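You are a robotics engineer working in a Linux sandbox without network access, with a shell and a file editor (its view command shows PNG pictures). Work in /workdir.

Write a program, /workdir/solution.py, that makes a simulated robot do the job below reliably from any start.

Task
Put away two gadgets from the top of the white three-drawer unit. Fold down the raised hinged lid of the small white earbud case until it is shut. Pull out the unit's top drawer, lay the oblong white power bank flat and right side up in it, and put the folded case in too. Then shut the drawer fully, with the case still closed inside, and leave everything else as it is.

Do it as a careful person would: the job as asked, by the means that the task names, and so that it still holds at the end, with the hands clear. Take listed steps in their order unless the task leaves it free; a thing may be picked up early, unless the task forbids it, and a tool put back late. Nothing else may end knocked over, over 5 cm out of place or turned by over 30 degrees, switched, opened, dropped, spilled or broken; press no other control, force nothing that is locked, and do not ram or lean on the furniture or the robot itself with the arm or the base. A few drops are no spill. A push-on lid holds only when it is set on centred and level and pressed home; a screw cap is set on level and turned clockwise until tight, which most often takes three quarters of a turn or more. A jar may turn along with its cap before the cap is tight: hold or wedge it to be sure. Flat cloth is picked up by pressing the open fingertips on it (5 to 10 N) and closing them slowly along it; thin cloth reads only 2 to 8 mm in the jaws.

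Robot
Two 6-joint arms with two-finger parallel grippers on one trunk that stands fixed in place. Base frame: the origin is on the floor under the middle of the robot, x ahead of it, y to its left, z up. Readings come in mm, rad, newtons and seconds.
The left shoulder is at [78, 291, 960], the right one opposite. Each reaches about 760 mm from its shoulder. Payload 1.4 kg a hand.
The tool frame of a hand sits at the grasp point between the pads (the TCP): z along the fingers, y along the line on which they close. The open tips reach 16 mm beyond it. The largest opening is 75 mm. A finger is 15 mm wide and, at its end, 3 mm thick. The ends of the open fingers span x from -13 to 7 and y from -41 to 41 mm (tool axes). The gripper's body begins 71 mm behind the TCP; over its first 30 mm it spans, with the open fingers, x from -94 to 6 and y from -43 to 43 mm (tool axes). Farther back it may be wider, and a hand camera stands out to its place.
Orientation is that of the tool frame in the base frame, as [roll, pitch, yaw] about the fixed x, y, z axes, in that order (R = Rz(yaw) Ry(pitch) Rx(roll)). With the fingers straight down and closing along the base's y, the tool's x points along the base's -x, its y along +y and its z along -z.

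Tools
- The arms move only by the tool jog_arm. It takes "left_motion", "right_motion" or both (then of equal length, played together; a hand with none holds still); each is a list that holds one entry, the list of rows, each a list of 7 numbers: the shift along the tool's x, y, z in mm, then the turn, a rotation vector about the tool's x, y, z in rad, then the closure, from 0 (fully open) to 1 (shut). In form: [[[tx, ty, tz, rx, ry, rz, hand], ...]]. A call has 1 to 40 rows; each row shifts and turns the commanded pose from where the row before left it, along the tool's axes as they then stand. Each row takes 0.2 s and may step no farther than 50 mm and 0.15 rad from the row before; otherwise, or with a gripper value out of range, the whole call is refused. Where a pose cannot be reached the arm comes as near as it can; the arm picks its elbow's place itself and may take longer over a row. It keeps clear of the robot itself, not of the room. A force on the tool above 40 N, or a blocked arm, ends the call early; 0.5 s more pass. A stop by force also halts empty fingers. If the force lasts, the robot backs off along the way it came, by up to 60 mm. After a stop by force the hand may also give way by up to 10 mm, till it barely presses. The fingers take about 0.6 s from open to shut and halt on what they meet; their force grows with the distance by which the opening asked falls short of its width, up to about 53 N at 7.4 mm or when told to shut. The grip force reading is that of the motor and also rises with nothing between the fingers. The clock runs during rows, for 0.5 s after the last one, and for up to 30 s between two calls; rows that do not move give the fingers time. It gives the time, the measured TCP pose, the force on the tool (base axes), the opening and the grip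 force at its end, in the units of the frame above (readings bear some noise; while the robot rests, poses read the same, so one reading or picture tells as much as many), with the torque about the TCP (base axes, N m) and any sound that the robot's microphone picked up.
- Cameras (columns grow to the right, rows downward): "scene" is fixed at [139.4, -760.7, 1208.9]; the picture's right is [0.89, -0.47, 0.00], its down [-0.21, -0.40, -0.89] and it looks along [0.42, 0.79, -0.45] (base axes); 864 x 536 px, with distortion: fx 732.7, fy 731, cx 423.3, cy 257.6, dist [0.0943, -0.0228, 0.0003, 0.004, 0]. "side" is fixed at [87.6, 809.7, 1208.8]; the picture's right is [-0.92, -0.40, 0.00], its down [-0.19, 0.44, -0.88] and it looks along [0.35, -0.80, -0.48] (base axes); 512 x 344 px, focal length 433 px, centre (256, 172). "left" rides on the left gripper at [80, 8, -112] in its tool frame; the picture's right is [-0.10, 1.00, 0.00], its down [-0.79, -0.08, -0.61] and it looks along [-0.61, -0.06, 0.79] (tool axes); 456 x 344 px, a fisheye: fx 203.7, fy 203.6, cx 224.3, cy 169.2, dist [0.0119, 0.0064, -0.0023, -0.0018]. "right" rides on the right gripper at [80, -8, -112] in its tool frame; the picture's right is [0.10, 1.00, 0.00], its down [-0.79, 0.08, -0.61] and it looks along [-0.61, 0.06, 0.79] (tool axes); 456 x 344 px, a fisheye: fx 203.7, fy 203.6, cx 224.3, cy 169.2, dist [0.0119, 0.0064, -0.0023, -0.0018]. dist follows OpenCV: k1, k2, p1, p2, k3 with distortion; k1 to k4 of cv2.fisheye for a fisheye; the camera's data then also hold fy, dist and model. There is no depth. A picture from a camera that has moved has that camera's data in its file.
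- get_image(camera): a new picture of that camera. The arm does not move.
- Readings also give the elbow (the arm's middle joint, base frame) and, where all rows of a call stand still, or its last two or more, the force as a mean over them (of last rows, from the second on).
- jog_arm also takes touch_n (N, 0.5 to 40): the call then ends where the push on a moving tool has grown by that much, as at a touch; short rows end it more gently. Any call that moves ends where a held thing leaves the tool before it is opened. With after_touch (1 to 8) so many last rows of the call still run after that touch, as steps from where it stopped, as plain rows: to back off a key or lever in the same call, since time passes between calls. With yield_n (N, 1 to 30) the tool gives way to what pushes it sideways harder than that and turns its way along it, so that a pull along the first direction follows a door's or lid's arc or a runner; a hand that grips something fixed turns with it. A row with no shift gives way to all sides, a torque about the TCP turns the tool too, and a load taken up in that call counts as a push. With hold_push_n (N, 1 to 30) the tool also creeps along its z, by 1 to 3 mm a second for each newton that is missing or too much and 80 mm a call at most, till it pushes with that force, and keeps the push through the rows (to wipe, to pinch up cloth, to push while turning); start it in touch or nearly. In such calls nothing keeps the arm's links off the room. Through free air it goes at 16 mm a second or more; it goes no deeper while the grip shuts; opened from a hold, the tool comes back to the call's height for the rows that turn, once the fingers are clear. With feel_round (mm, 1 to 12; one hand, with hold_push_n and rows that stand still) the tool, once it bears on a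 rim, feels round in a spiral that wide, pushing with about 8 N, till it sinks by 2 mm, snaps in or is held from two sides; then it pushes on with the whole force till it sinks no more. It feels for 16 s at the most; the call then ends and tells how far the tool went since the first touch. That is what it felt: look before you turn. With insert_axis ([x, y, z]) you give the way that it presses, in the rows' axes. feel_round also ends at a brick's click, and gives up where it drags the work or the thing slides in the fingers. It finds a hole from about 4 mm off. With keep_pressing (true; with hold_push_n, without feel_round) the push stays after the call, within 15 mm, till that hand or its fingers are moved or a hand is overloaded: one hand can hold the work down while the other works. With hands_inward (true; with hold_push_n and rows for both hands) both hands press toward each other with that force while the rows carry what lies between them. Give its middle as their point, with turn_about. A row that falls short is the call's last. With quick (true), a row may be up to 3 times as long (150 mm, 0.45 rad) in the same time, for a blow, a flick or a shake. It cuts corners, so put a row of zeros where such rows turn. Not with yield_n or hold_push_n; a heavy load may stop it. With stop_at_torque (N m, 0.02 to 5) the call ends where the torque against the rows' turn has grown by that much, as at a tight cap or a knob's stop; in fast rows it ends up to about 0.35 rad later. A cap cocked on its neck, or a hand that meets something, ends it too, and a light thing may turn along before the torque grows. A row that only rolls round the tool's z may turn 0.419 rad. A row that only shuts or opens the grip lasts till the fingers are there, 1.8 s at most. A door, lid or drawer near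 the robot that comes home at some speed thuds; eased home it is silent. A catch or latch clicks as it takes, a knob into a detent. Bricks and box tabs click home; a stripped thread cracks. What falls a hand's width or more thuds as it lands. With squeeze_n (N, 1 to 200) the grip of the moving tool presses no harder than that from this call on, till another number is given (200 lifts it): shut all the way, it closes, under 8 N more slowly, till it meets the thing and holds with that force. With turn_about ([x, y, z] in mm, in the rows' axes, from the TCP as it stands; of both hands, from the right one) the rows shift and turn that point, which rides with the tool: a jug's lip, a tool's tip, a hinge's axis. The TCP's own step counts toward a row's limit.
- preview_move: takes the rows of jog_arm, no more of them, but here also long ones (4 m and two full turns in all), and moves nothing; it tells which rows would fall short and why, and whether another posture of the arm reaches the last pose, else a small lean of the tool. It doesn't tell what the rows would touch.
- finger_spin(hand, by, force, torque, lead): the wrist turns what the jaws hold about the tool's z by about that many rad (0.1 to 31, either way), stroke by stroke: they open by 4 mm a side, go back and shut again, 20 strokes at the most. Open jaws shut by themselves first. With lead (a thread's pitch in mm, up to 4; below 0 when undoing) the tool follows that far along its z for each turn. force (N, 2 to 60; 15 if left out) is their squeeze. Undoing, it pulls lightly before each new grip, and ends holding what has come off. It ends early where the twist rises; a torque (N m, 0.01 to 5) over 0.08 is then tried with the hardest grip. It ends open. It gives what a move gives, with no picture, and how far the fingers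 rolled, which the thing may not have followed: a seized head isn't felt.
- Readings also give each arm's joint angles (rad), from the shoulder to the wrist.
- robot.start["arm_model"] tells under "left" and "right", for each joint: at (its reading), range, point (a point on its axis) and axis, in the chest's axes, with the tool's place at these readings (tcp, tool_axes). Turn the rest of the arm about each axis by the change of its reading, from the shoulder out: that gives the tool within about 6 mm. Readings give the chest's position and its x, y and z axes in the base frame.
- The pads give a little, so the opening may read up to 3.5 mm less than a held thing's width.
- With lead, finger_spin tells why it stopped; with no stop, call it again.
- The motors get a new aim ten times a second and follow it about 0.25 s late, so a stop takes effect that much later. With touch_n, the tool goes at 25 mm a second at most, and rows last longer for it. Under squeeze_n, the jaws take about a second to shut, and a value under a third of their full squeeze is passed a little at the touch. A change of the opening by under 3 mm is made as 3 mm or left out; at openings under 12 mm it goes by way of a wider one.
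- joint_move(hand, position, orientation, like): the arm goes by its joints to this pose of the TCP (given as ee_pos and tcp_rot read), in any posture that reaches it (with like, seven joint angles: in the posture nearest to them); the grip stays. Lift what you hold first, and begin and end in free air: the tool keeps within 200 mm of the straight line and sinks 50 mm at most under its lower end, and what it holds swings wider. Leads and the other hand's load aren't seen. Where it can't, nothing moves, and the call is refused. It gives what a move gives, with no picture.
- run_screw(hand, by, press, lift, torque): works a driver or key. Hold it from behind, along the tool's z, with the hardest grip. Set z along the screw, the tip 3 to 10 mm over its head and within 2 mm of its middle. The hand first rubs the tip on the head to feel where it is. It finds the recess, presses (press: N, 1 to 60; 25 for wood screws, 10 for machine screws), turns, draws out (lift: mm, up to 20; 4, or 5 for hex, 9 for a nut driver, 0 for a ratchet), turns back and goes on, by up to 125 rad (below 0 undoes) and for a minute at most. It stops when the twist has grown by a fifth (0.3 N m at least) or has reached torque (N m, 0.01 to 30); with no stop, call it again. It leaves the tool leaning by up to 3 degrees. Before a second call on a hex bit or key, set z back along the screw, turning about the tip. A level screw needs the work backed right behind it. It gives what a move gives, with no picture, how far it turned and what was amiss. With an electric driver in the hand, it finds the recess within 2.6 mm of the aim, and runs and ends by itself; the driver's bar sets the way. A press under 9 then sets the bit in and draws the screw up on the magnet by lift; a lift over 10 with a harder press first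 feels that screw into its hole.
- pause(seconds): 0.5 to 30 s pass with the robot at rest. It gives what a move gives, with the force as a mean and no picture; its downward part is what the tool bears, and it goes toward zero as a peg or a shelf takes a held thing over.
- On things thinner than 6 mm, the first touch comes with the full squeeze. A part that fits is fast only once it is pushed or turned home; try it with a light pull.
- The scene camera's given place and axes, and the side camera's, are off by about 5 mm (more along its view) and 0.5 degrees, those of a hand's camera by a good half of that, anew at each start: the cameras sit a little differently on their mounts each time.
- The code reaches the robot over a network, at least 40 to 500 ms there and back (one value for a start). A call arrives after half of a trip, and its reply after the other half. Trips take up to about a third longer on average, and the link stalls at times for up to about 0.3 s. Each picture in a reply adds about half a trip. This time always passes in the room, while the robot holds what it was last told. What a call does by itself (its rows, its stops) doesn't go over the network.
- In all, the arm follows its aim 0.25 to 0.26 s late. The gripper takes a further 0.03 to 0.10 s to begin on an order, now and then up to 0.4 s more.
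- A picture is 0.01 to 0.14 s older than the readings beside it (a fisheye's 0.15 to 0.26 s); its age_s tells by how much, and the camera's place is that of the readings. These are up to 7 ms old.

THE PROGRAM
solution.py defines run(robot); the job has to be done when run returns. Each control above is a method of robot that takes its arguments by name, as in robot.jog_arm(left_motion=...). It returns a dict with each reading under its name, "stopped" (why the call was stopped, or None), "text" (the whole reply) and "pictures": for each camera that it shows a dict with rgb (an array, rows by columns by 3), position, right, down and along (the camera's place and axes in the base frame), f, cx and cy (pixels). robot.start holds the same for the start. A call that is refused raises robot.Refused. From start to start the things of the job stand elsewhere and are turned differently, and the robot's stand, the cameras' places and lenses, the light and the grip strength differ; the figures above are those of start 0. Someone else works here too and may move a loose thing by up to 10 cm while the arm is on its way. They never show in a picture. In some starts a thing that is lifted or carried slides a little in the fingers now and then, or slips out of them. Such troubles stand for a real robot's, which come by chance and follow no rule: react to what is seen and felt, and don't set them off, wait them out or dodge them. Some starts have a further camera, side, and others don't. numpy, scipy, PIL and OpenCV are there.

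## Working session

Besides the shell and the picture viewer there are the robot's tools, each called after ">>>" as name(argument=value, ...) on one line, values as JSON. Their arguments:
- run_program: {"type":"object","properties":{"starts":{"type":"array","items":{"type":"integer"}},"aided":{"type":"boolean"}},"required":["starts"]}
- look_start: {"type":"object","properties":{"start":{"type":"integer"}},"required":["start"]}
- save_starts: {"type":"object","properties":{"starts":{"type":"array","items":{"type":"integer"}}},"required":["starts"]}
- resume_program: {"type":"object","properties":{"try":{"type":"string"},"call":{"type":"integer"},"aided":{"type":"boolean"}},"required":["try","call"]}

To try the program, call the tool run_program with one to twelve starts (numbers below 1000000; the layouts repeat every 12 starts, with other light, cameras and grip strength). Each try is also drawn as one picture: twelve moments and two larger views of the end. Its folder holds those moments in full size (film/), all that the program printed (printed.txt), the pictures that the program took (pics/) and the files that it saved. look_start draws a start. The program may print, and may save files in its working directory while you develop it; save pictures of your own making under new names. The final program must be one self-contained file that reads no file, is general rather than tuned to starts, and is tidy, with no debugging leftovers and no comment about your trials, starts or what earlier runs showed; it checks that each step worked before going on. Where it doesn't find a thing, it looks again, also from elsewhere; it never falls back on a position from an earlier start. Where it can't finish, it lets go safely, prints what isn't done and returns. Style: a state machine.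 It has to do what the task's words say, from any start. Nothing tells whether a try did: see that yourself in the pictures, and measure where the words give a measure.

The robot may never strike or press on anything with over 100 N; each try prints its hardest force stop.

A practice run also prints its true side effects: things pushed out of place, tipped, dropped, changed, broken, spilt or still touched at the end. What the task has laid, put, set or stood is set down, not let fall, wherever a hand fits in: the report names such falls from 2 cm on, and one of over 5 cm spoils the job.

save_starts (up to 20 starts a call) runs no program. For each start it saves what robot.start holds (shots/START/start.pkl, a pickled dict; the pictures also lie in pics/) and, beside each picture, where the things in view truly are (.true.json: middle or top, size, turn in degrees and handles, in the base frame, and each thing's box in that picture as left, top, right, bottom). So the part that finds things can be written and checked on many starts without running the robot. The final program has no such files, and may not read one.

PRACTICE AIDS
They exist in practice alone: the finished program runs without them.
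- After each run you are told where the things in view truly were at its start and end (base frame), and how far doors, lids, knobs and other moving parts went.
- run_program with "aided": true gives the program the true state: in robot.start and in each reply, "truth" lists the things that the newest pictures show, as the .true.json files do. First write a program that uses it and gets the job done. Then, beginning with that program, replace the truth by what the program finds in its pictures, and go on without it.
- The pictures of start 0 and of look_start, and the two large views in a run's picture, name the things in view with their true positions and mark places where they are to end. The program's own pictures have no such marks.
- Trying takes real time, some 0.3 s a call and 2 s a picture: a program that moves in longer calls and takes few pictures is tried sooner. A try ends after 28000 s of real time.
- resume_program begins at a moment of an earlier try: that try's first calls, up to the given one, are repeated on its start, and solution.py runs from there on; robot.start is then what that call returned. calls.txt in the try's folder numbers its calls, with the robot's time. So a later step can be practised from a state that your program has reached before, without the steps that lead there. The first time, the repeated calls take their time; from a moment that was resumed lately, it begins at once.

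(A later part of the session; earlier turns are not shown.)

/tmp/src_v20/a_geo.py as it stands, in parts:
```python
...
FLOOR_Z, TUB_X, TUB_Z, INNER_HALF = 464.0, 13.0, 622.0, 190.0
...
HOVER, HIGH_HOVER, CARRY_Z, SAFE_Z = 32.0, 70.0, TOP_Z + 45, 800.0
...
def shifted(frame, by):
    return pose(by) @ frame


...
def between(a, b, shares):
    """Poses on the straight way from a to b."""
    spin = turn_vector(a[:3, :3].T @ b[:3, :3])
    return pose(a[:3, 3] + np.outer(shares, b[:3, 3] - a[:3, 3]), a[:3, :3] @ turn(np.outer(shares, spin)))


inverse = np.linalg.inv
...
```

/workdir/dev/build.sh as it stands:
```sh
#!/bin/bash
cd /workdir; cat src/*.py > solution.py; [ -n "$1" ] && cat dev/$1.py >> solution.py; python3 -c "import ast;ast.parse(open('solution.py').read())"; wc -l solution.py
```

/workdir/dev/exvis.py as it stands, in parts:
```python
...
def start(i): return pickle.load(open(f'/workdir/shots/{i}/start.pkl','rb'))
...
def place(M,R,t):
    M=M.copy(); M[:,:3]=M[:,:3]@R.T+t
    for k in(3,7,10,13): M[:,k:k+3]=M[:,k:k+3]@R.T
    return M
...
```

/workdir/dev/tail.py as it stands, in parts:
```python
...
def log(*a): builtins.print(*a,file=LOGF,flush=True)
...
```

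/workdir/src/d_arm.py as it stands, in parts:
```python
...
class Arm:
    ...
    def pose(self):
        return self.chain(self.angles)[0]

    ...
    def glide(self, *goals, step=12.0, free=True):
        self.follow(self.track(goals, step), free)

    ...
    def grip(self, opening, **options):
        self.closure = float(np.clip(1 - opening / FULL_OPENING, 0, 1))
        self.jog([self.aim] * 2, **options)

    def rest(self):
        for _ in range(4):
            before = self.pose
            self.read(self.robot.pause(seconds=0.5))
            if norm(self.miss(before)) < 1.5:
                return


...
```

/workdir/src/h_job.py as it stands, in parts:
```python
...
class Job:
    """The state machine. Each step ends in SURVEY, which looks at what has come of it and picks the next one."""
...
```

>>> run_program(starts=[0,2,3,4,6,7,8,17], aided=true)

```text
start 0: the program ran to its end; ended at 530 s after 256 calls; force stops 0; side effects: none; picture: runs/023_start0/film.png
truly, at the start (base frame, mm): earbud case lid middle [619.0, -40.0, 741.0], turned to 100.0 degrees (shut 0.0, open 100.0); white unit top drawer middle [625.0, 31.0, 531.0], slid to 12.0 (shut 0.0, open 240.0); white power bank middle [600.0, 80.0, 707.0], turned -90.0 degrees; white unit top drawer top [688.0, 35.0, 464.0], turned -86.0 degrees; earbud case middle [590.0, -40.0, 709.0], turned -90.0 degrees; microphone arm lower link middle [671.0, -210.0, 990.0], turned to -0.0 degrees (shut -10.0, open 25.0)
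truly, at the end (base frame, mm): earbud case lid middle [652.0, 90.0, 485.0], turned to -0.0 degrees (shut 0.0, open 100.0); white unit top drawer middle [637.0, 32.0, 531.0], slid to -0.0 (shut 0.0, open 240.0); white power bank middle [658.0, -41.0, 471.0], turned -71.0 degrees; white unit top drawer top [700.0, 36.0, 464.0], turned -86.0 degrees; microphone arm swivel middle [665.0, -209.0, 788.0], turned to 0.0 degrees (shut -50.0, open 35.0); microphone arm lower link middle [671.0, -210.0, 990.0], turned to -0.0 degrees (shut -10.0, open 25.0); headphone plug middle [734.0, -426.0, 765.0], turned -88.0 degrees
truly, parts that move: earbud case lid turns from 0 (shut) to 100 (open) degrees: 100 at the start, -0 to 100 on the way, -0 at the end; white unit top drawer slides from 0 (shut) to 240 (open) mm: 12 at the start, -0 to 221.4 on the way, -0 at the end; microphone arm lower link turns from -10 (shut) to 25 (open) degrees: -0 at the start, -0 to -0 on the way, -0 at the end; microphone arm swivel turns from -50 (shut) to 35 (open) degrees: 0 at the start, 0 to 0 on the way, 0 at the end; audio interface dim key slides from 0 (shut) to 2 (open) mm: -0 at the start, -0 to -0 on the way, -0 at the end; audio interface low cut key slides from 0 (shut) to 2 (open) mm: -0 at the start, -0 to -0 on the way, -0 at the end; audio interface mute key slides from 0 (shut) to 2 (open) mm: -0 at the start, -0 to -0 on the way, -0 at the end; audio interface phantom key slides from 0 (shut) to 2 (open) mm: -0 at the start, -0 to -0 on the way, -0 at the end
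FOLD_LID: the earbud case is not where it was

start 2: the program ran to its end; ended at 464 s after 241 calls; force stops 0; side effects: none; picture: runs/023_start2/film.png
truly, at the start (base frame, mm): earbud case lid middle [619.0, -40.0, 741.0], turned to 100.0 degrees (shut 0.0, open 100.0); white unit top drawer middle [625.0, 31.0, 531.0], slid to 12.0 (shut 0.0, open 240.0); white power bank middle [600.0, 80.0, 707.0], turned -90.0 degrees; white unit top drawer top [688.0, 35.0, 464.0], turned -87.0 degrees; earbud case middle [590.0, -40.0, 709.0], turned -90.0 degrees; microphone arm lower link middle [671.0, -211.0, 990.0], turned to -0.0 degrees (shut -10.0, open 25.0); microphone cable middle [362.0, -268.0, 1264.0]; microphone arm swivel middle [665.0, -209.0, 788.0], turned to 0.0 degrees (shut -50.0, open 35.0)
truly, at the end (base frame, mm): earbud case lid middle [652.0, 68.0, 485.0], turned to -0.0 degrees (shut 0.0, open 100.0); white unit top drawer middle [637.0, 32.0, 531.0], slid to -0.0 (shut 0.0, open 240.0); white power bank middle [659.0, -42.0, 471.0], turned -72.0 degrees; white unit top drawer top [700.0, 36.0, 464.0], turned -87.0 degrees; earbud case middle [652.0, 68.0, 473.0], turned -11.0 degrees; microphone cable middle [362.0, -268.0, 1264.0]; microphone arm lower link middle [671.0, -211.0, 990.0], turned to -0.0 degrees (shut -10.0, open 25.0); microphone arm swivel middle [665.0, -209.0, 788.0], turned to 0.0 degrees (shut -50.0, open 35.0); headphone plug middle [734.0, -426.0, 765.0], turned -88.0 degrees
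truly, parts that move: earbud case lid turns from 0 (shut) to 100 (open) degrees: 100 at the start, -0 to 100 on the way, -0 at the end; white unit top drawer slides from 0 (shut) to 240 (open) mm: 12 at the start, -0 to 227.6 on the way, -0 at the end; microphone arm lower link turns from -10 (shut) to 25 (open) degrees: -0 at the start, -0 to -0 on the way, -0 at the end; microphone arm swivel turns from -50 (shut) to 35 (open) degrees: 0 at the start, 0 to 0 on the way, 0 at the end; audio interface monitor knob turns from 0 (shut) to 270 (open) degrees: 180 at the start, 180 to 180 on the way, 180 at the end; audio interface gain knob turns from 0 (shut) to 270 (open) degrees: 0 at the start, 0 to 0 on the way, 0 at the end; white unit middle drawer slides from 0 (shut) to 240 (open) mm: 0 at the start, 0 to 0 on the way, 0 at the end; metronome winding key turns from 0 (shut) to 360 (open) degrees: 0 at the start, 0 to 0 on the way, 0 at the end

start 3: the program ran to its end; ended at 498 s after 248 calls; force stops 0; side effects: none; picture: runs/023_start3/film.png
truly, at the start (base frame, mm): earbud case lid middle [619.0, -40.0, 741.0], turned to 100.0 degrees (shut 0.0, open 100.0); white unit top drawer middle [625.0, 31.0, 531.0], slid to 12.0 (shut 0.0, open 240.0); white power bank middle [600.0, 80.0, 707.0], turned -90.0 degrees; white unit top drawer top [688.0, 35.0, 464.0], turned -87.0 degrees; earbud case middle [590.0, -40.0, 709.0], turned -90.0 degrees; microphone arm lower link middle [671.0, -211.0, 990.0], turned to -0.0 degrees (shut -10.0, open 25.0); microphone cable middle [362.0, -268.0, 1264.0]; microphone arm swivel middle [665.0, -209.0, 788.0], turned to 0.0 degrees (shut -50.0, open 35.0); white gaming headset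 middle [735.0, -99.0, 783.0], turned -90.0 degrees
truly, at the end (base frame, mm): earbud case lid middle [668.0, 46.0, 485.0], turned to -0.0 degrees (shut 0.0, open 100.0); white unit top drawer middle [637.0, 32.0, 531.0], slid to -0.0 (shut 0.0, open 240.0); white power bank middle [656.0, -62.0, 471.0], turned -71.0 degrees; white unit top drawer top [700.0, 36.0, 464.0], turned -87.0 degrees; earbud case middle [668.0, 46.0, 473.0], turned -11.0 degrees; microphone cable middle [362.0, -268.0, 1264.0]; microphone arm swivel middle [665.0, -209.0, 788.0], turned to 0.0 degrees (shut -50.0, open 35.0); microphone arm lower link middle [671.0, -211.0, 990.0], turned to -0.0 degrees (shut -10.0, open 25.0); headphone plug middle [734.0, -426.0, 765.0], turned -88.0 degrees
truly, parts that move: earbud case lid turns from 0 (shut) to 100 (open) degrees: 100 at the start, -0 to 100 on the way, -0 at the end; white unit top drawer slides from 0 (shut) to 240 (open) mm: 12 at the start, -0 to 213.8 on the way, -0 at the end; microphone arm lower link turns from -10 (shut) to 25 (open) degrees: -0 at the start, -0 to -0 on the way, -0 at the end; microphone arm swivel turns from -50 (shut) to 35 (open) degrees: 0 at the start, 0 to 0 on the way, 0 at the end; audio interface monitor knob turns from 0 (shut) to 270 (open) degrees: 180 at the start, 180 to 180 on the way, 180 at the end; audio interface gain knob turns from 0 (shut) to 270 (open) degrees: 0 at the start, 0 to 0 on the way, 0 at the end; white unit middle drawer slides from 0 (shut) to 240 (open) mm: 0 at the start, 0 to 0 on the way, 0 at the end; metronome winding key turns from 0 (shut) to 360 (open) degrees: 0 at the start, 0 to 0 on the way, 0 at the end

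start 4: the program ran to its end; ended at 432 s after 215 calls; force stops 0; side effects: none; picture: runs/023_start4/film.png
truly, at the start (base frame, mm): earbud case lid middle [619.0, -40.0, 741.0], turned to 100.0 degrees (shut 0.0, open 100.0); white unit top drawer middle [625.0, 31.0, 531.0], slid to 12.0 (shut 0.0, open 240.0); white power bank middle [600.0, 80.0, 707.0], turned -90.0 degrees; earbud case middle [590.0, -40.0, 709.0], turned -90.0 degrees; microphone cable middle [362.0, -268.0, 1264.0]; microphone arm lower link middle [671.0, -211.0, 990.0], turned to -0.0 degrees (shut -10.0, open 25.0); microphone arm swivel middle [665.0, -209.0, 788.0], turned to 0.0 degrees (shut -50.0, open 35.0)
truly, at the end (base frame, mm): earbud case lid middle [662.0, 89.0, 485.0], turned to -0.0 degrees (shut 0.0, open 100.0); white unit top drawer middle [637.0, 32.0, 531.0], slid to -0.0 (shut 0.0, open 240.0); white power bank middle [647.0, -24.0, 471.0], turned -72.0 degrees; white unit top drawer top [700.0, 36.0, 464.0], turned -87.0 degrees; earbud case middle [662.0, 89.0, 473.0], turned -12.0 degrees; microphone cable middle [362.0, -268.0, 1264.0]; microphone arm swivel middle [665.0, -209.0, 788.0], turned to 0.0 degrees (shut -50.0, open 35.0); microphone arm lower link middle [671.0, -211.0, 990.0], turned to -0.0 degrees (shut -10.0, open 25.0); headphone plug middle [734.0, -426.0, 765.0], turned -88.0 degrees
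truly, parts that move: earbud case lid turns from 0 (shut) to 100 (open) degrees: 100 at the start, -0 to 100 on the way, -0 at the end; white unit top drawer slides from 0 (shut) to 240 (open) mm: 12 at the start, -0 to 206.1 on the way, -0 at the end; microphone arm lower link turns from -10 (shut) to 25 (open) degrees: -0 at the start, -0 to -0 on the way, -0 at the end; microphone arm swivel turns from -50 (shut) to 35 (open) degrees: 0 at the start, 0 to 0 on the way, 0 at the end; audio interface monitor knob turns from 0 (shut) to 270 (open) degrees: 180 at the start, 180 to 180 on the way, 180 at the end; audio interface gain knob turns from 0 (shut) to 270 (open) degrees: 0 at the start, 0 to 0 on the way, 0 at the end; white unit middle drawer slides from 0 (shut) to 240 (open) mm: 0 at the start, 0 to 0 on the way, 0 at the end; metronome winding key turns from 0 (shut) to 360 (open) degrees: 0 at the start, 0 to 0 on the way, 0 at the end

start 6: the program ran to its end; ended at 519 s after 236 calls; force stops 0; side effects: none; picture: runs/023_start6/film.png
truly, at the start (base frame, mm): earbud case lid middle [619.0, -40.0, 741.0], turned to 100.0 degrees (shut 0.0, open 100.0); white unit top drawer middle [625.0, 31.0, 531.0], slid to 12.0 (shut 0.0, open 240.0); white power bank middle [600.0, 80.0, 707.0], turned -90.0 degrees; white unit top drawer top [688.0, 35.0, 464.0], turned -87.0 degrees; earbud case middle [590.0, -40.0, 709.0], turned -90.0 degrees; microphone arm lower link middle [671.0, -211.0, 990.0], turned to -0.0 degrees (shut -10.0, open 25.0); microphone arm swivel middle [665.0, -209.0, 788.0], turned to 0.0 degrees (shut -50.0, open 35.0); white gaming headset middle [735.0, -99.0, 783.0], turned -90.0 degrees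; microphone cable to the interface middle [772.0, -243.0, 758.0]
truly, at the end (base frame, mm): earbud case lid middle [661.0, 55.0, 485.0], turned to -0.0 degrees (shut 0.0, open 100.0); white unit top drawer middle [637.0, 32.0, 531.0], slid to -0.0 (shut 0.0, open 240.0); white power bank middle [655.0, -66.0, 471.0], turned -73.0 degrees; white unit top drawer top [700.0, 36.0, 464.0], turned -87.0 degrees; earbud case middle [661.0, 55.0, 473.0], turned -11.0 degrees; microphone arm swivel middle [665.0, -209.0, 788.0], turned to 0.0 degrees (shut -50.0, open 35.0); microphone arm lower link middle [671.0, -211.0, 990.0], turned to -0.0 degrees (shut -10.0, open 25.0); headphone plug middle [734.0, -426.0, 765.0], turned -88.0 degrees
truly, parts that move: earbud case lid turns from 0 (shut) to 100 (open) degrees: 100 at the start, -0 to 100 on the way, -0 at the end; white unit top drawer slides from 0 (shut) to 240 (open) mm: 12 at the start, -0 to 207.5 on the way, -0 at the end; microphone arm lower link turns from -10 (shut) to 25 (open) degrees: -0 at the start, -0 to -0 on the way, -0 at the end; microphone arm swivel turns from -50 (shut) to 35 (open) degrees: 0 at the start, 0 to 0 on the way, 0 at the end; audio interface mute key slides from 0 (shut) to 2 (open) mm: -0 at the start, -0 to -0 on the way, -0 at the end; audio interface monitor knob turns from 0 (shut) to 270 (open) degrees: 180 at the start, 180 to 180 on the way, 180 at the end; audio interface gain knob turns from 0 (shut) to 270 (open) degrees: 0 at the start, 0 to 0 on the way, 0 at the end; white unit middle drawer slides from 0 (shut) to 240 (open) mm: 0 at the start, 0 to 0 on the way, 0 at the end

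start 7: the program ran to its end; ended at 499 s after 250 calls; force stops 0; side effects: none; picture: runs/023_start7/film.png
truly, at the start (base frame, mm): earbud case lid middle [619.0, -40.0, 741.0], turned to 100.0 degrees (shut 0.0, open 100.0); white unit top drawer middle [625.0, 31.0, 531.0], slid to 12.0 (shut 0.0, open 240.0); white power bank middle [600.0, 80.0, 707.0], turned -90.0 degrees; white unit top drawer top [688.0, 35.0, 464.0], turned -87.0 degrees; earbud case middle [590.0, -40.0, 709.0], turned -90.0 degrees; microphone cable middle [362.0, -268.0, 1264.0]; microphone arm lower link middle [671.0, -211.0, 990.0], turned to -0.0 degrees (shut -10.0, open 25.0); microphone arm swivel middle [665.0, -209.0, 788.0], turned to 0.0 degrees (shut -50.0, open 35.0)
truly, at the end (base frame, mm): earbud case lid middle [659.0, 71.0, 485.0], turned to -0.0 degrees (shut 0.0, open 100.0); white unit top drawer middle [637.0, 32.0, 531.0], slid to -0.0 (shut 0.0, open 240.0); white power bank middle [659.0, -62.0, 471.0], turned -72.0 degrees; white unit top drawer top [700.0, 36.0, 464.0], turned -87.0 degrees; earbud case middle [659.0, 71.0, 473.0], turned -11.0 degrees; microphone cable middle [362.0, -268.0, 1264.0]; microphone arm swivel middle [665.0, -209.0, 788.0], turned to 0.0 degrees (shut -50.0, open 35.0); microphone arm lower link middle [671.0, -211.0, 990.0], turned to -0.0 degrees (shut -10.0, open 25.0); headphone plug middle [734.0, -426.0, 765.0], turned -88.0 degrees
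truly, parts that move: earbud case lid turns from 0 (shut) to 100 (open) degrees: 100 at the start, -0 to 100 on the way, -0 at the end; white unit top drawer slides from 0 (shut) to 240 (open) mm: 12 at the start, -0 to 222.9 on the way, -0 at the end; microphone arm lower link turns from -10 (shut) to 25 (open) degrees: -0 at the start, -0 to -0 on the way, -0 at the end; microphone arm swivel turns from -50 (shut) to 35 (open) degrees: 0 at the start, 0 to 0 on the way, 0 at the end; audio interface monitor knob turns from 0 (shut) to 270 (open) degrees: 180 at the start, 180 to 180 on the way, 180 at the end; audio interface gain knob turns from 0 (shut) to 270 (open) degrees: 0 at the start, 0 to 0 on the way, 0 at the end; white unit middle drawer slides from 0 (shut) to 240 (open) mm: 0 at the start, 0 to 0 on the way, 0 at the end; white unit bottom drawer slides from 0 (shut) to 240 (open) mm: 0 at the start, 0 to 0 on the way, 0 at the end

start 8: the program ran to its end; ended at 503 s after 243 calls; force stops 0; side effects: none; picture: runs/023_start8/film.png
truly, at the start (base frame, mm): earbud case lid middle [619.0, -40.0, 741.0], turned to 100.0 degrees (shut 0.0, open 100.0); white unit top drawer middle [625.0, 31.0, 531.0], slid to 12.0 (shut 0.0, open 240.0); white power bank middle [600.0, 80.0, 707.0], turned -90.0 degrees; white unit top drawer top [688.0, 35.0, 464.0], turned -87.0 degrees; earbud case middle [590.0, -40.0, 709.0], turned -90.0 degrees; microphone arm lower link middle [671.0, -211.0, 990.0], turned to -0.0 degrees (shut -10.0, open 25.0); microphone arm swivel middle [665.0, -209.0, 788.0], turned to 0.0 degrees (shut -50.0, open 35.0)
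truly, at the end (base frame, mm): earbud case lid middle [650.0, 70.0, 485.0], turned to -0.0 degrees (shut 0.0, open 100.0); white unit top drawer middle [637.0, 32.0, 531.0], slid to -0.0 (shut 0.0, open 240.0); white power bank middle [656.0, -46.0, 471.0], turned -72.0 degrees; white unit top drawer top [700.0, 36.0, 464.0], turned -87.0 degrees; earbud case middle [650.0, 70.0, 473.0], turned 78.0 degrees; microphone arm swivel middle [665.0, -209.0, 788.0], turned to 0.0 degrees (shut -50.0, open 35.0); microphone arm lower link middle [671.0, -211.0, 990.0], turned to -0.0 degrees (shut -10.0, open 25.0); headphone plug middle [734.0, -426.0, 765.0], turned -88.0 degrees
truly, parts that move: earbud case lid turns from 0 (shut) to 100 (open) degrees: 100 at the start, -0 to 100 on the way, -0 at the end; white unit top drawer slides from 0 (shut) to 240 (open) mm: 12 at the start, -0 to 213.3 on the way, -0 at the end; microphone arm lower link turns from -10 (shut) to 25 (open) degrees: -0 at the start, -0 to -0 on the way, -0 at the end; microphone arm swivel turns from -50 (shut) to 35 (open) degrees: 0 at the start, 0 to 0 on the way, 0 at the end; audio interface monitor knob turns from 0 (shut) to 270 (open) degrees: 180 at the start, 180 to 180 on the way, 180 at the end; audio interface gain knob turns from 0 (shut) to 270 (open) degrees: 0 at the start, 0 to 0 on the way, 0 at the end; white unit middle drawer slides from 0 (shut) to 240 (open) mm: 0 at the start, 0 to 0 on the way, 0 at the end; white unit bottom drawer slides from 0 (shut) to 240 (open) mm: 0 at the start, 0 to 0 on the way, 0 at the end

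start 17: the program ran to its end; ended at 627 s after 283 calls; force stops 0; side effects: none; picture: runs/023_start17/film.png
truly, at the start (base frame, mm): earbud case lid middle [569.0, -40.0, 741.0], turned to 100.0 degrees (shut 0.0, open 100.0); white unit top drawer middle [575.0, 31.0, 531.0], slid to 12.0 (shut 0.0, open 240.0); white power bank middle [550.0, 80.0, 707.0], turned -90.0 degrees; white unit top drawer top [638.0, 35.0, 464.0], turned -87.0 degrees; earbud case middle [540.0, -40.0, 709.0], turned -90.0 degrees; microphone arm swivel middle [615.0, -209.0, 788.0], turned to 0.0 degrees (shut -50.0, open 35.0); microphone arm lower link middle [626.0, -210.0, 990.0], turned to 1.4 degrees (shut -10.0, open 25.0); white gaming headset middle [685.0, -99.0, 783.0], turned -90.0 degrees; microphone cable to the interface middle [722.0, -243.0, 758.0]; headphone plug middle [684.0, -426.0, 765.0], turned -88.0 degrees
truly, at the end (base frame, mm): earbud case lid middle [609.0, 60.0, 485.0], turned to -0.0 degrees (shut 0.0, open 100.0); white unit top drawer middle [587.0, 32.0, 531.0], slid to -0.0 (shut 0.0, open 240.0); white power bank middle [616.0, -69.0, 471.0], turned -86.0 degrees; white unit top drawer top [650.0, 36.0, 464.0], turned -87.0 degrees; earbud case middle [609.0, 60.0, 473.0], turned -11.0 degrees; microphone arm swivel middle [615.0, -209.0, 788.0], turned to 0.0 degrees (shut -50.0, open 35.0); microphone arm lower link middle [626.0, -210.0, 990.0], turned to 1.4 degrees (shut -10.0, open 25.0); headphone plug middle [684.0, -426.0, 765.0], turned -88.0 degrees; audio interface monitor knob middle [734.0, -406.0, 797.0], turned to 180.0 degrees (shut 0.0, open 270.0); microphone cable to the interface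 middle [722.0, -243.0, 758.0]
truly, parts that move: earbud case lid turns from 0 (shut) to 100 (open) degrees: 100 at the start, -0 to 100 on the way, -0 at the end; white unit top drawer slides from 0 (shut) to 240 (open) mm: 12 at the start, -0 to 226.6 on the way, -0 at the end; microphone arm swivel turns from -50 (shut) to 35 (open) degrees: 0 at the start, 0 to 0 on the way, 0 at the end; microphone arm lower link turns from -10 (shut) to 25 (open) degrees: 1.4 at the start, 1.4 to 1.4 on the way, 1.4 at the end; audio interface monitor knob turns from 0 (shut) to 270 (open) degrees: 180 at the start, 180 to 180 on the way, 180 at the end; audio interface gain knob turns from 0 (shut) to 270 (open) degrees: 0 at the start, 0 to 0 on the way, 0 at the end; white unit middle drawer slides from 0 (shut) to 240 (open) mm: 0 at the start, 0 to 0 on the way, 0 at the end; audio interface mute key slides from 0 (shut) to 2 (open) mm: -0 at the start, -0 to -0 on the way, -0 at the end
PICK: the power bank is not where it was
```

```bash
cd /workdir; for s in 0 2 3 4 6 7 8 17; do echo "== $s"; grep -E "SCRAMBLE [ep]|scramble|>>>|drag|!! short" runs/023_start$s/log.txt | cut -c1-140; awk '/SCRAMBLE DONE/{f=1} f&&/^FOLD_LID/{g=1} g&&/pressed|entered|plan|case/{print} g&&/^OPEN/{exit}' runs/023_start$s/log.txt | cut -c1-120; done
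```

```text
== 0
SCRAMBLE earbud case 41.000088995686475 -75.41247384836709 -63.07738249183076
SCRAMBLE power bank 58.279974167540594 79.78863455903158 36.56046615639556
>>> FOLD_LID: the earbud case is not where it was
  plan right [  51.4 -110.5  763.9] yaw 80 lean 50 cant 0
   UNSEEN case 3/0 [ 40.6 -71.  699.3] -65 103 true [ 41.6 -70.6 700. ] -68 0 99.7
>>> FOLD_LID: the earbud case is not where it was
   UNSEEN case 17/5 [ 40.5 -71.  700.1] -69 104 true [ 41.6 -70.6 700. ] -68 0 99.7
   UNSEEN case 17/5 [ 40.8 -70.8 700. ] -69 104 true [ 41.6 -70.6 700. ] -68 0 99.7
   seen case 28/5 [ 41.4 -70.9 699.7] -67 103 true [ 41.6 -70.6 700. ] -68 0 99.7
  plan right [  58.7 -107.6  767.9] yaw -37 lean 45 cant -0
   seen case 16/0 [ 40.5 -72.5 699.8] -68 100 true [ 41.6 -70.6 700. ] -68 0 99.7
   seen case 14/0 [ 40.5 -72.3 699.8] -67 99 true [ 41.6 -70.6 700. ] -68 0 99.7
  entered #115 t=248.4 miss [0.2 0.6 3. ] F [-2.6, 0.3, 1.8] op 18.4 q3 0.97
  pressed True #118 t=255.7 [ 44.7 -62.7 725.4] F [-0.3, -1.1, 2.3] op 18.4 q3 0.86
   seen case 27/0 [ 42.5 -69.  700.3] -66 0 true [ 41.7 -69.6 700. ] -66 0 -0.0
== 2
SCRAMBLE earbud case 36.62288954468715 -85.81384527993865 46.47449200322106
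SCRAMBLE power bank 58.1357907115338 103.0082854562468 79.78317072036525
  plan right [ 65.1 -61.3 769. ] yaw 42 lean 45 cant 0
   seen case 20/0 [ 35.8 -87.6 699.3] 42 98 true [ 36.6 -87.3 700. ] 42 0 100.0
   seen case 19/0 [ 34.9 -87.5 699.6] 42 103 true [ 36.6 -87.3 700. ] 42 0 100.0
  entered #92 t=176.2 miss [0.1 0.9 2.2] F [0.3, -0.5, 1.3] op 17.8 q3 0.98
  pressed True #95 t=183.8 [ 34.  -91.4 724.2] F [-2.2, 0.5, 3.3] op 17.8 q3 1.47
   seen case 29/6 [ 39.1 -89.2 699.1] 43 0 true [ 36.6 -88.3 700. ] 42 0 -0.0
== 3
SCRAMBLE earbud case 41.90322950066129 -53.468016171288184 -27.05996266629686
SCRAMBLE power bank 53.06241732645846 69.67580700610942 49.427127349139546
scramble trouble the power bank is not where it was
SCRAMBLE power bank 66.0327604898348 78.3005109241041 57.0088201267485
  plan left [ 74.  -69.4 770.1] yaw -28 lean 55 cant -0
   seen case 23/0 [ 42.9 -51.2 701.1] -26 102 true [ 45.6 -54.8 700. ] -26 0 100.0
   seen case 20/0 [ 41.6 -51.6 701.1] -26 104 true [ 45.6 -54.8 700. ] -26 0 100.0
  entered #112 t=224.4 miss [-0.7  0.5 -2.2] F [-5.5, 3.6, 2.3] op 17.9 q3 0.96
  pressed True #114 t=230.4 [ 36.8 -50.1 726.9] F [-1.2, 0.2, 2.6] op 17.9 q3 1.48
   seen case 40/9 [ 45.7 -55.6 700.4] -27 0 true [ 44.7 -53.8 700. ] -28 0 -0.0
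== 4
SCRAMBLE earbud case 55.18749286093578 -68.46208729950712 51.63940202776607
SCRAMBLE power bank 51.565384559406745 116.96547246788008 74.85050544651384
  plan right [ 81.9 -40.7 768.9] yaw 49 lean 45 cant 0
   seen case 25/0 [ 56.2 -68.7 699.1] 47 96 true [ 57.7 -69.6 700. ] 48 0 100.0
   seen case 23/0 [ 56.3 -69.  699.6] 47 100 true [ 57.7 -69.6 700. ] 48 0 100.0
  entered #77 t=157.1 miss [-1.5  0.3 -1. ] F [-2.7, -2.1, 2.6] op 17.2 q3 0.92
  pressed True #80 t=164.4 [ 56.2 -71.9 724.6] F [-5.2, -0.9, 4.4] op 17.2 q3 1.37
   seen case 53/13 [ 58.4 -69.5 700.7] 47 0 true [ 57.7 -69.6 700. ] 48 0 -0.0
== 6
SCRAMBLE earbud case 64.40192063176545 -68.31267658615897 36.77819558258574
SCRAMBLE power bank 56.15302958100361 119.2751580974192 42.82254728274941
  plan right [ 94.7 -50.7 769.5] yaw 32 lean 50 cant 0
   seen case 20/0 [ 66.2 -68.2 699.7] 32 95 true [ 67.8 -68.2 700. ] 32 0 96.1
   seen case 22/0 [ 66.3 -67.9 699.8] 32 97 true [ 67.8 -68.2 700. ] 32 0 96.1
  entered #93 t=203.3 miss [0.9 0.4 3.2] F [-0.1, 0.5, 1.6] op 17.8 q3 0.92
  pressed True #95 t=209.7 [ 63.9 -71.  727. ] F [-4.2, 0.6, 2.5] op 17.8 q3 1.42
   seen case 41/2 [ 68.4 -67.3 700.1] 33 0 true [ 66.8 -68.1 700. ] 32 0 -0.0
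== 7
SCRAMBLE earbud case 62.09366187801971 -58.32447790999377 39.357919155514836
SCRAMBLE power bank 61.73825170850945 98.83691931926347 49.630845013790875
  plan right [ 97.9 -38.9 767.5] yaw 33 lean 50 cant 0
   seen case 24/2 [ 63.2 -61.  699.5] 35 102 true [ 64.3 -60.  700. ] 36 0 100.0
   seen case 14/0 [ 62.3 -57.5 699.3] 32 103 true [ 64.3 -60.  700. ] 36 0 100.0
  entered #103 t=198.8 miss [-0.9 -0.1 -0.2] F [-0.8, -1.0, 1.7] op 17.6 q3 0.96
  pressed True #106 t=206.4 [ 61.9 -58.5 725.3] F [-2.3, -0.8, 3.9] op 17.6 q3 1.47
   seen case 33/4 [ 62.6 -60.7 700.1] 36 0 true [ 61.3 -59.8 700. ] 36 0 -0.0
== 8
SCRAMBLE earbud case 45.80563673731658 -93.17448663921469 -49.80640477649498
scramble trouble the earbud case is not where it was
SCRAMBLE earbud case 53.60502703927891 -94.94910898408686 74.9055556868561
SCRAMBLE power bank 50.39248900118125 89.77913378208049 42.43685274120596
  plan right [ 71.6 -62.7 769.1] yaw 69 lean 55 cant 0
   seen case 20/0 [ 58.7 -96.8 699.6] 71 103 true [ 59.  -98.7 700. ] 72 0 100.0
   seen case 13/0 [ 57.  -96.9 700.3] 71 109 true [ 59.  -98.7 700. ] 72 0 100.0
  entered #97 t=206.0 miss [-1.3  0.3 -0.2] F [-0.8, -1.4, 1.3] op 17.2 q3 0.93
  pressed True #100 t=213.7 [  58.6 -104.3  725.3] F [-1.9, -0.2, 3.1] op 17.2 q3 1.21
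   seen case 18/0 [  56.9 -101.4  701.5] 68 0 true [ 57.9 -99.6 700. ] 70 0 -0.0
== 17
SCRAMBLE earbud case 56.15800077586729 -52.562502849084055 8.920368939900442
SCRAMBLE power bank 66.09301209935394 53.4160261422087 35.535093603447734
>>> PICK: the power bank is not where it was
  plan right [ 90.8 -49.5 768.5] yaw 4 lean 35 cant -0
   seen case 23/0 [ 54.2 -52.4 699.9] 5 105 true [ 55.8 -51.4 700. ] 6 0 100.0
   seen case 28/0 [ 55.  -51.9 699.6] 5 104 true [ 55.8 -51.4 700. ] 6 0 100.0
  entered #76 t=172.2 miss [-3.9 -2.7 -4.1] F [-8.1, -4.5, 1.3] op 19.5 q3 0.89
  pressed True #79 t=180.2 [ 53.7 -50.6 725.8] F [-0.9, 0.1, 3.7] op 19.5 q3 1.39
   seen case 56/7 [ 61.1 -47.4 700.2] 5 0 true [ 59.  -48.6 700. ] 4 0 -0.0
```

```bash
cd /workdir; cp -r src /tmp/src_v23; cat > dev/inj_drop2.py <<'E'

def inject(job):
    rng=np.random.default_rng(7+int(1000*sum(map(abs,job.robot.start['left_ee_pos']+job.robot.start['right_ee_pos']))))
    old=Job.check_hold; count=Counter()
    def new(self):
        count[self.gadget.name]+=1
        old(self)
        if count[self.gadget.name]==1:
            a=self.grasp.arm; s=rng.uniform(0.2,1); goal=shifted(self.place@self.grasp.hold,Z*(CARRY_Z-FLOOR_Z))
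            a.glide(between(a.pose,goal,[s])[0],step=15)
            log('INJECT drop',self.gadget.name,round(s,2),(a.pose@inverse(self.grasp.hold))[:3,3]); a.grip(self.grasp.width+4); a.rest(); a.grip(0)
    Job.check_hold=new
E
cat dev/tail.py dev/inj_drop2.py > dev/tmp_tail.py; dev/build.sh tmp_tail; grep -B3 -A6 "slipped" runs/017_start{25,30,31}/log.txt | grep -E "held|slipped|seen|!!" | cut -c1-170
```

```text
1560 solution.py
```

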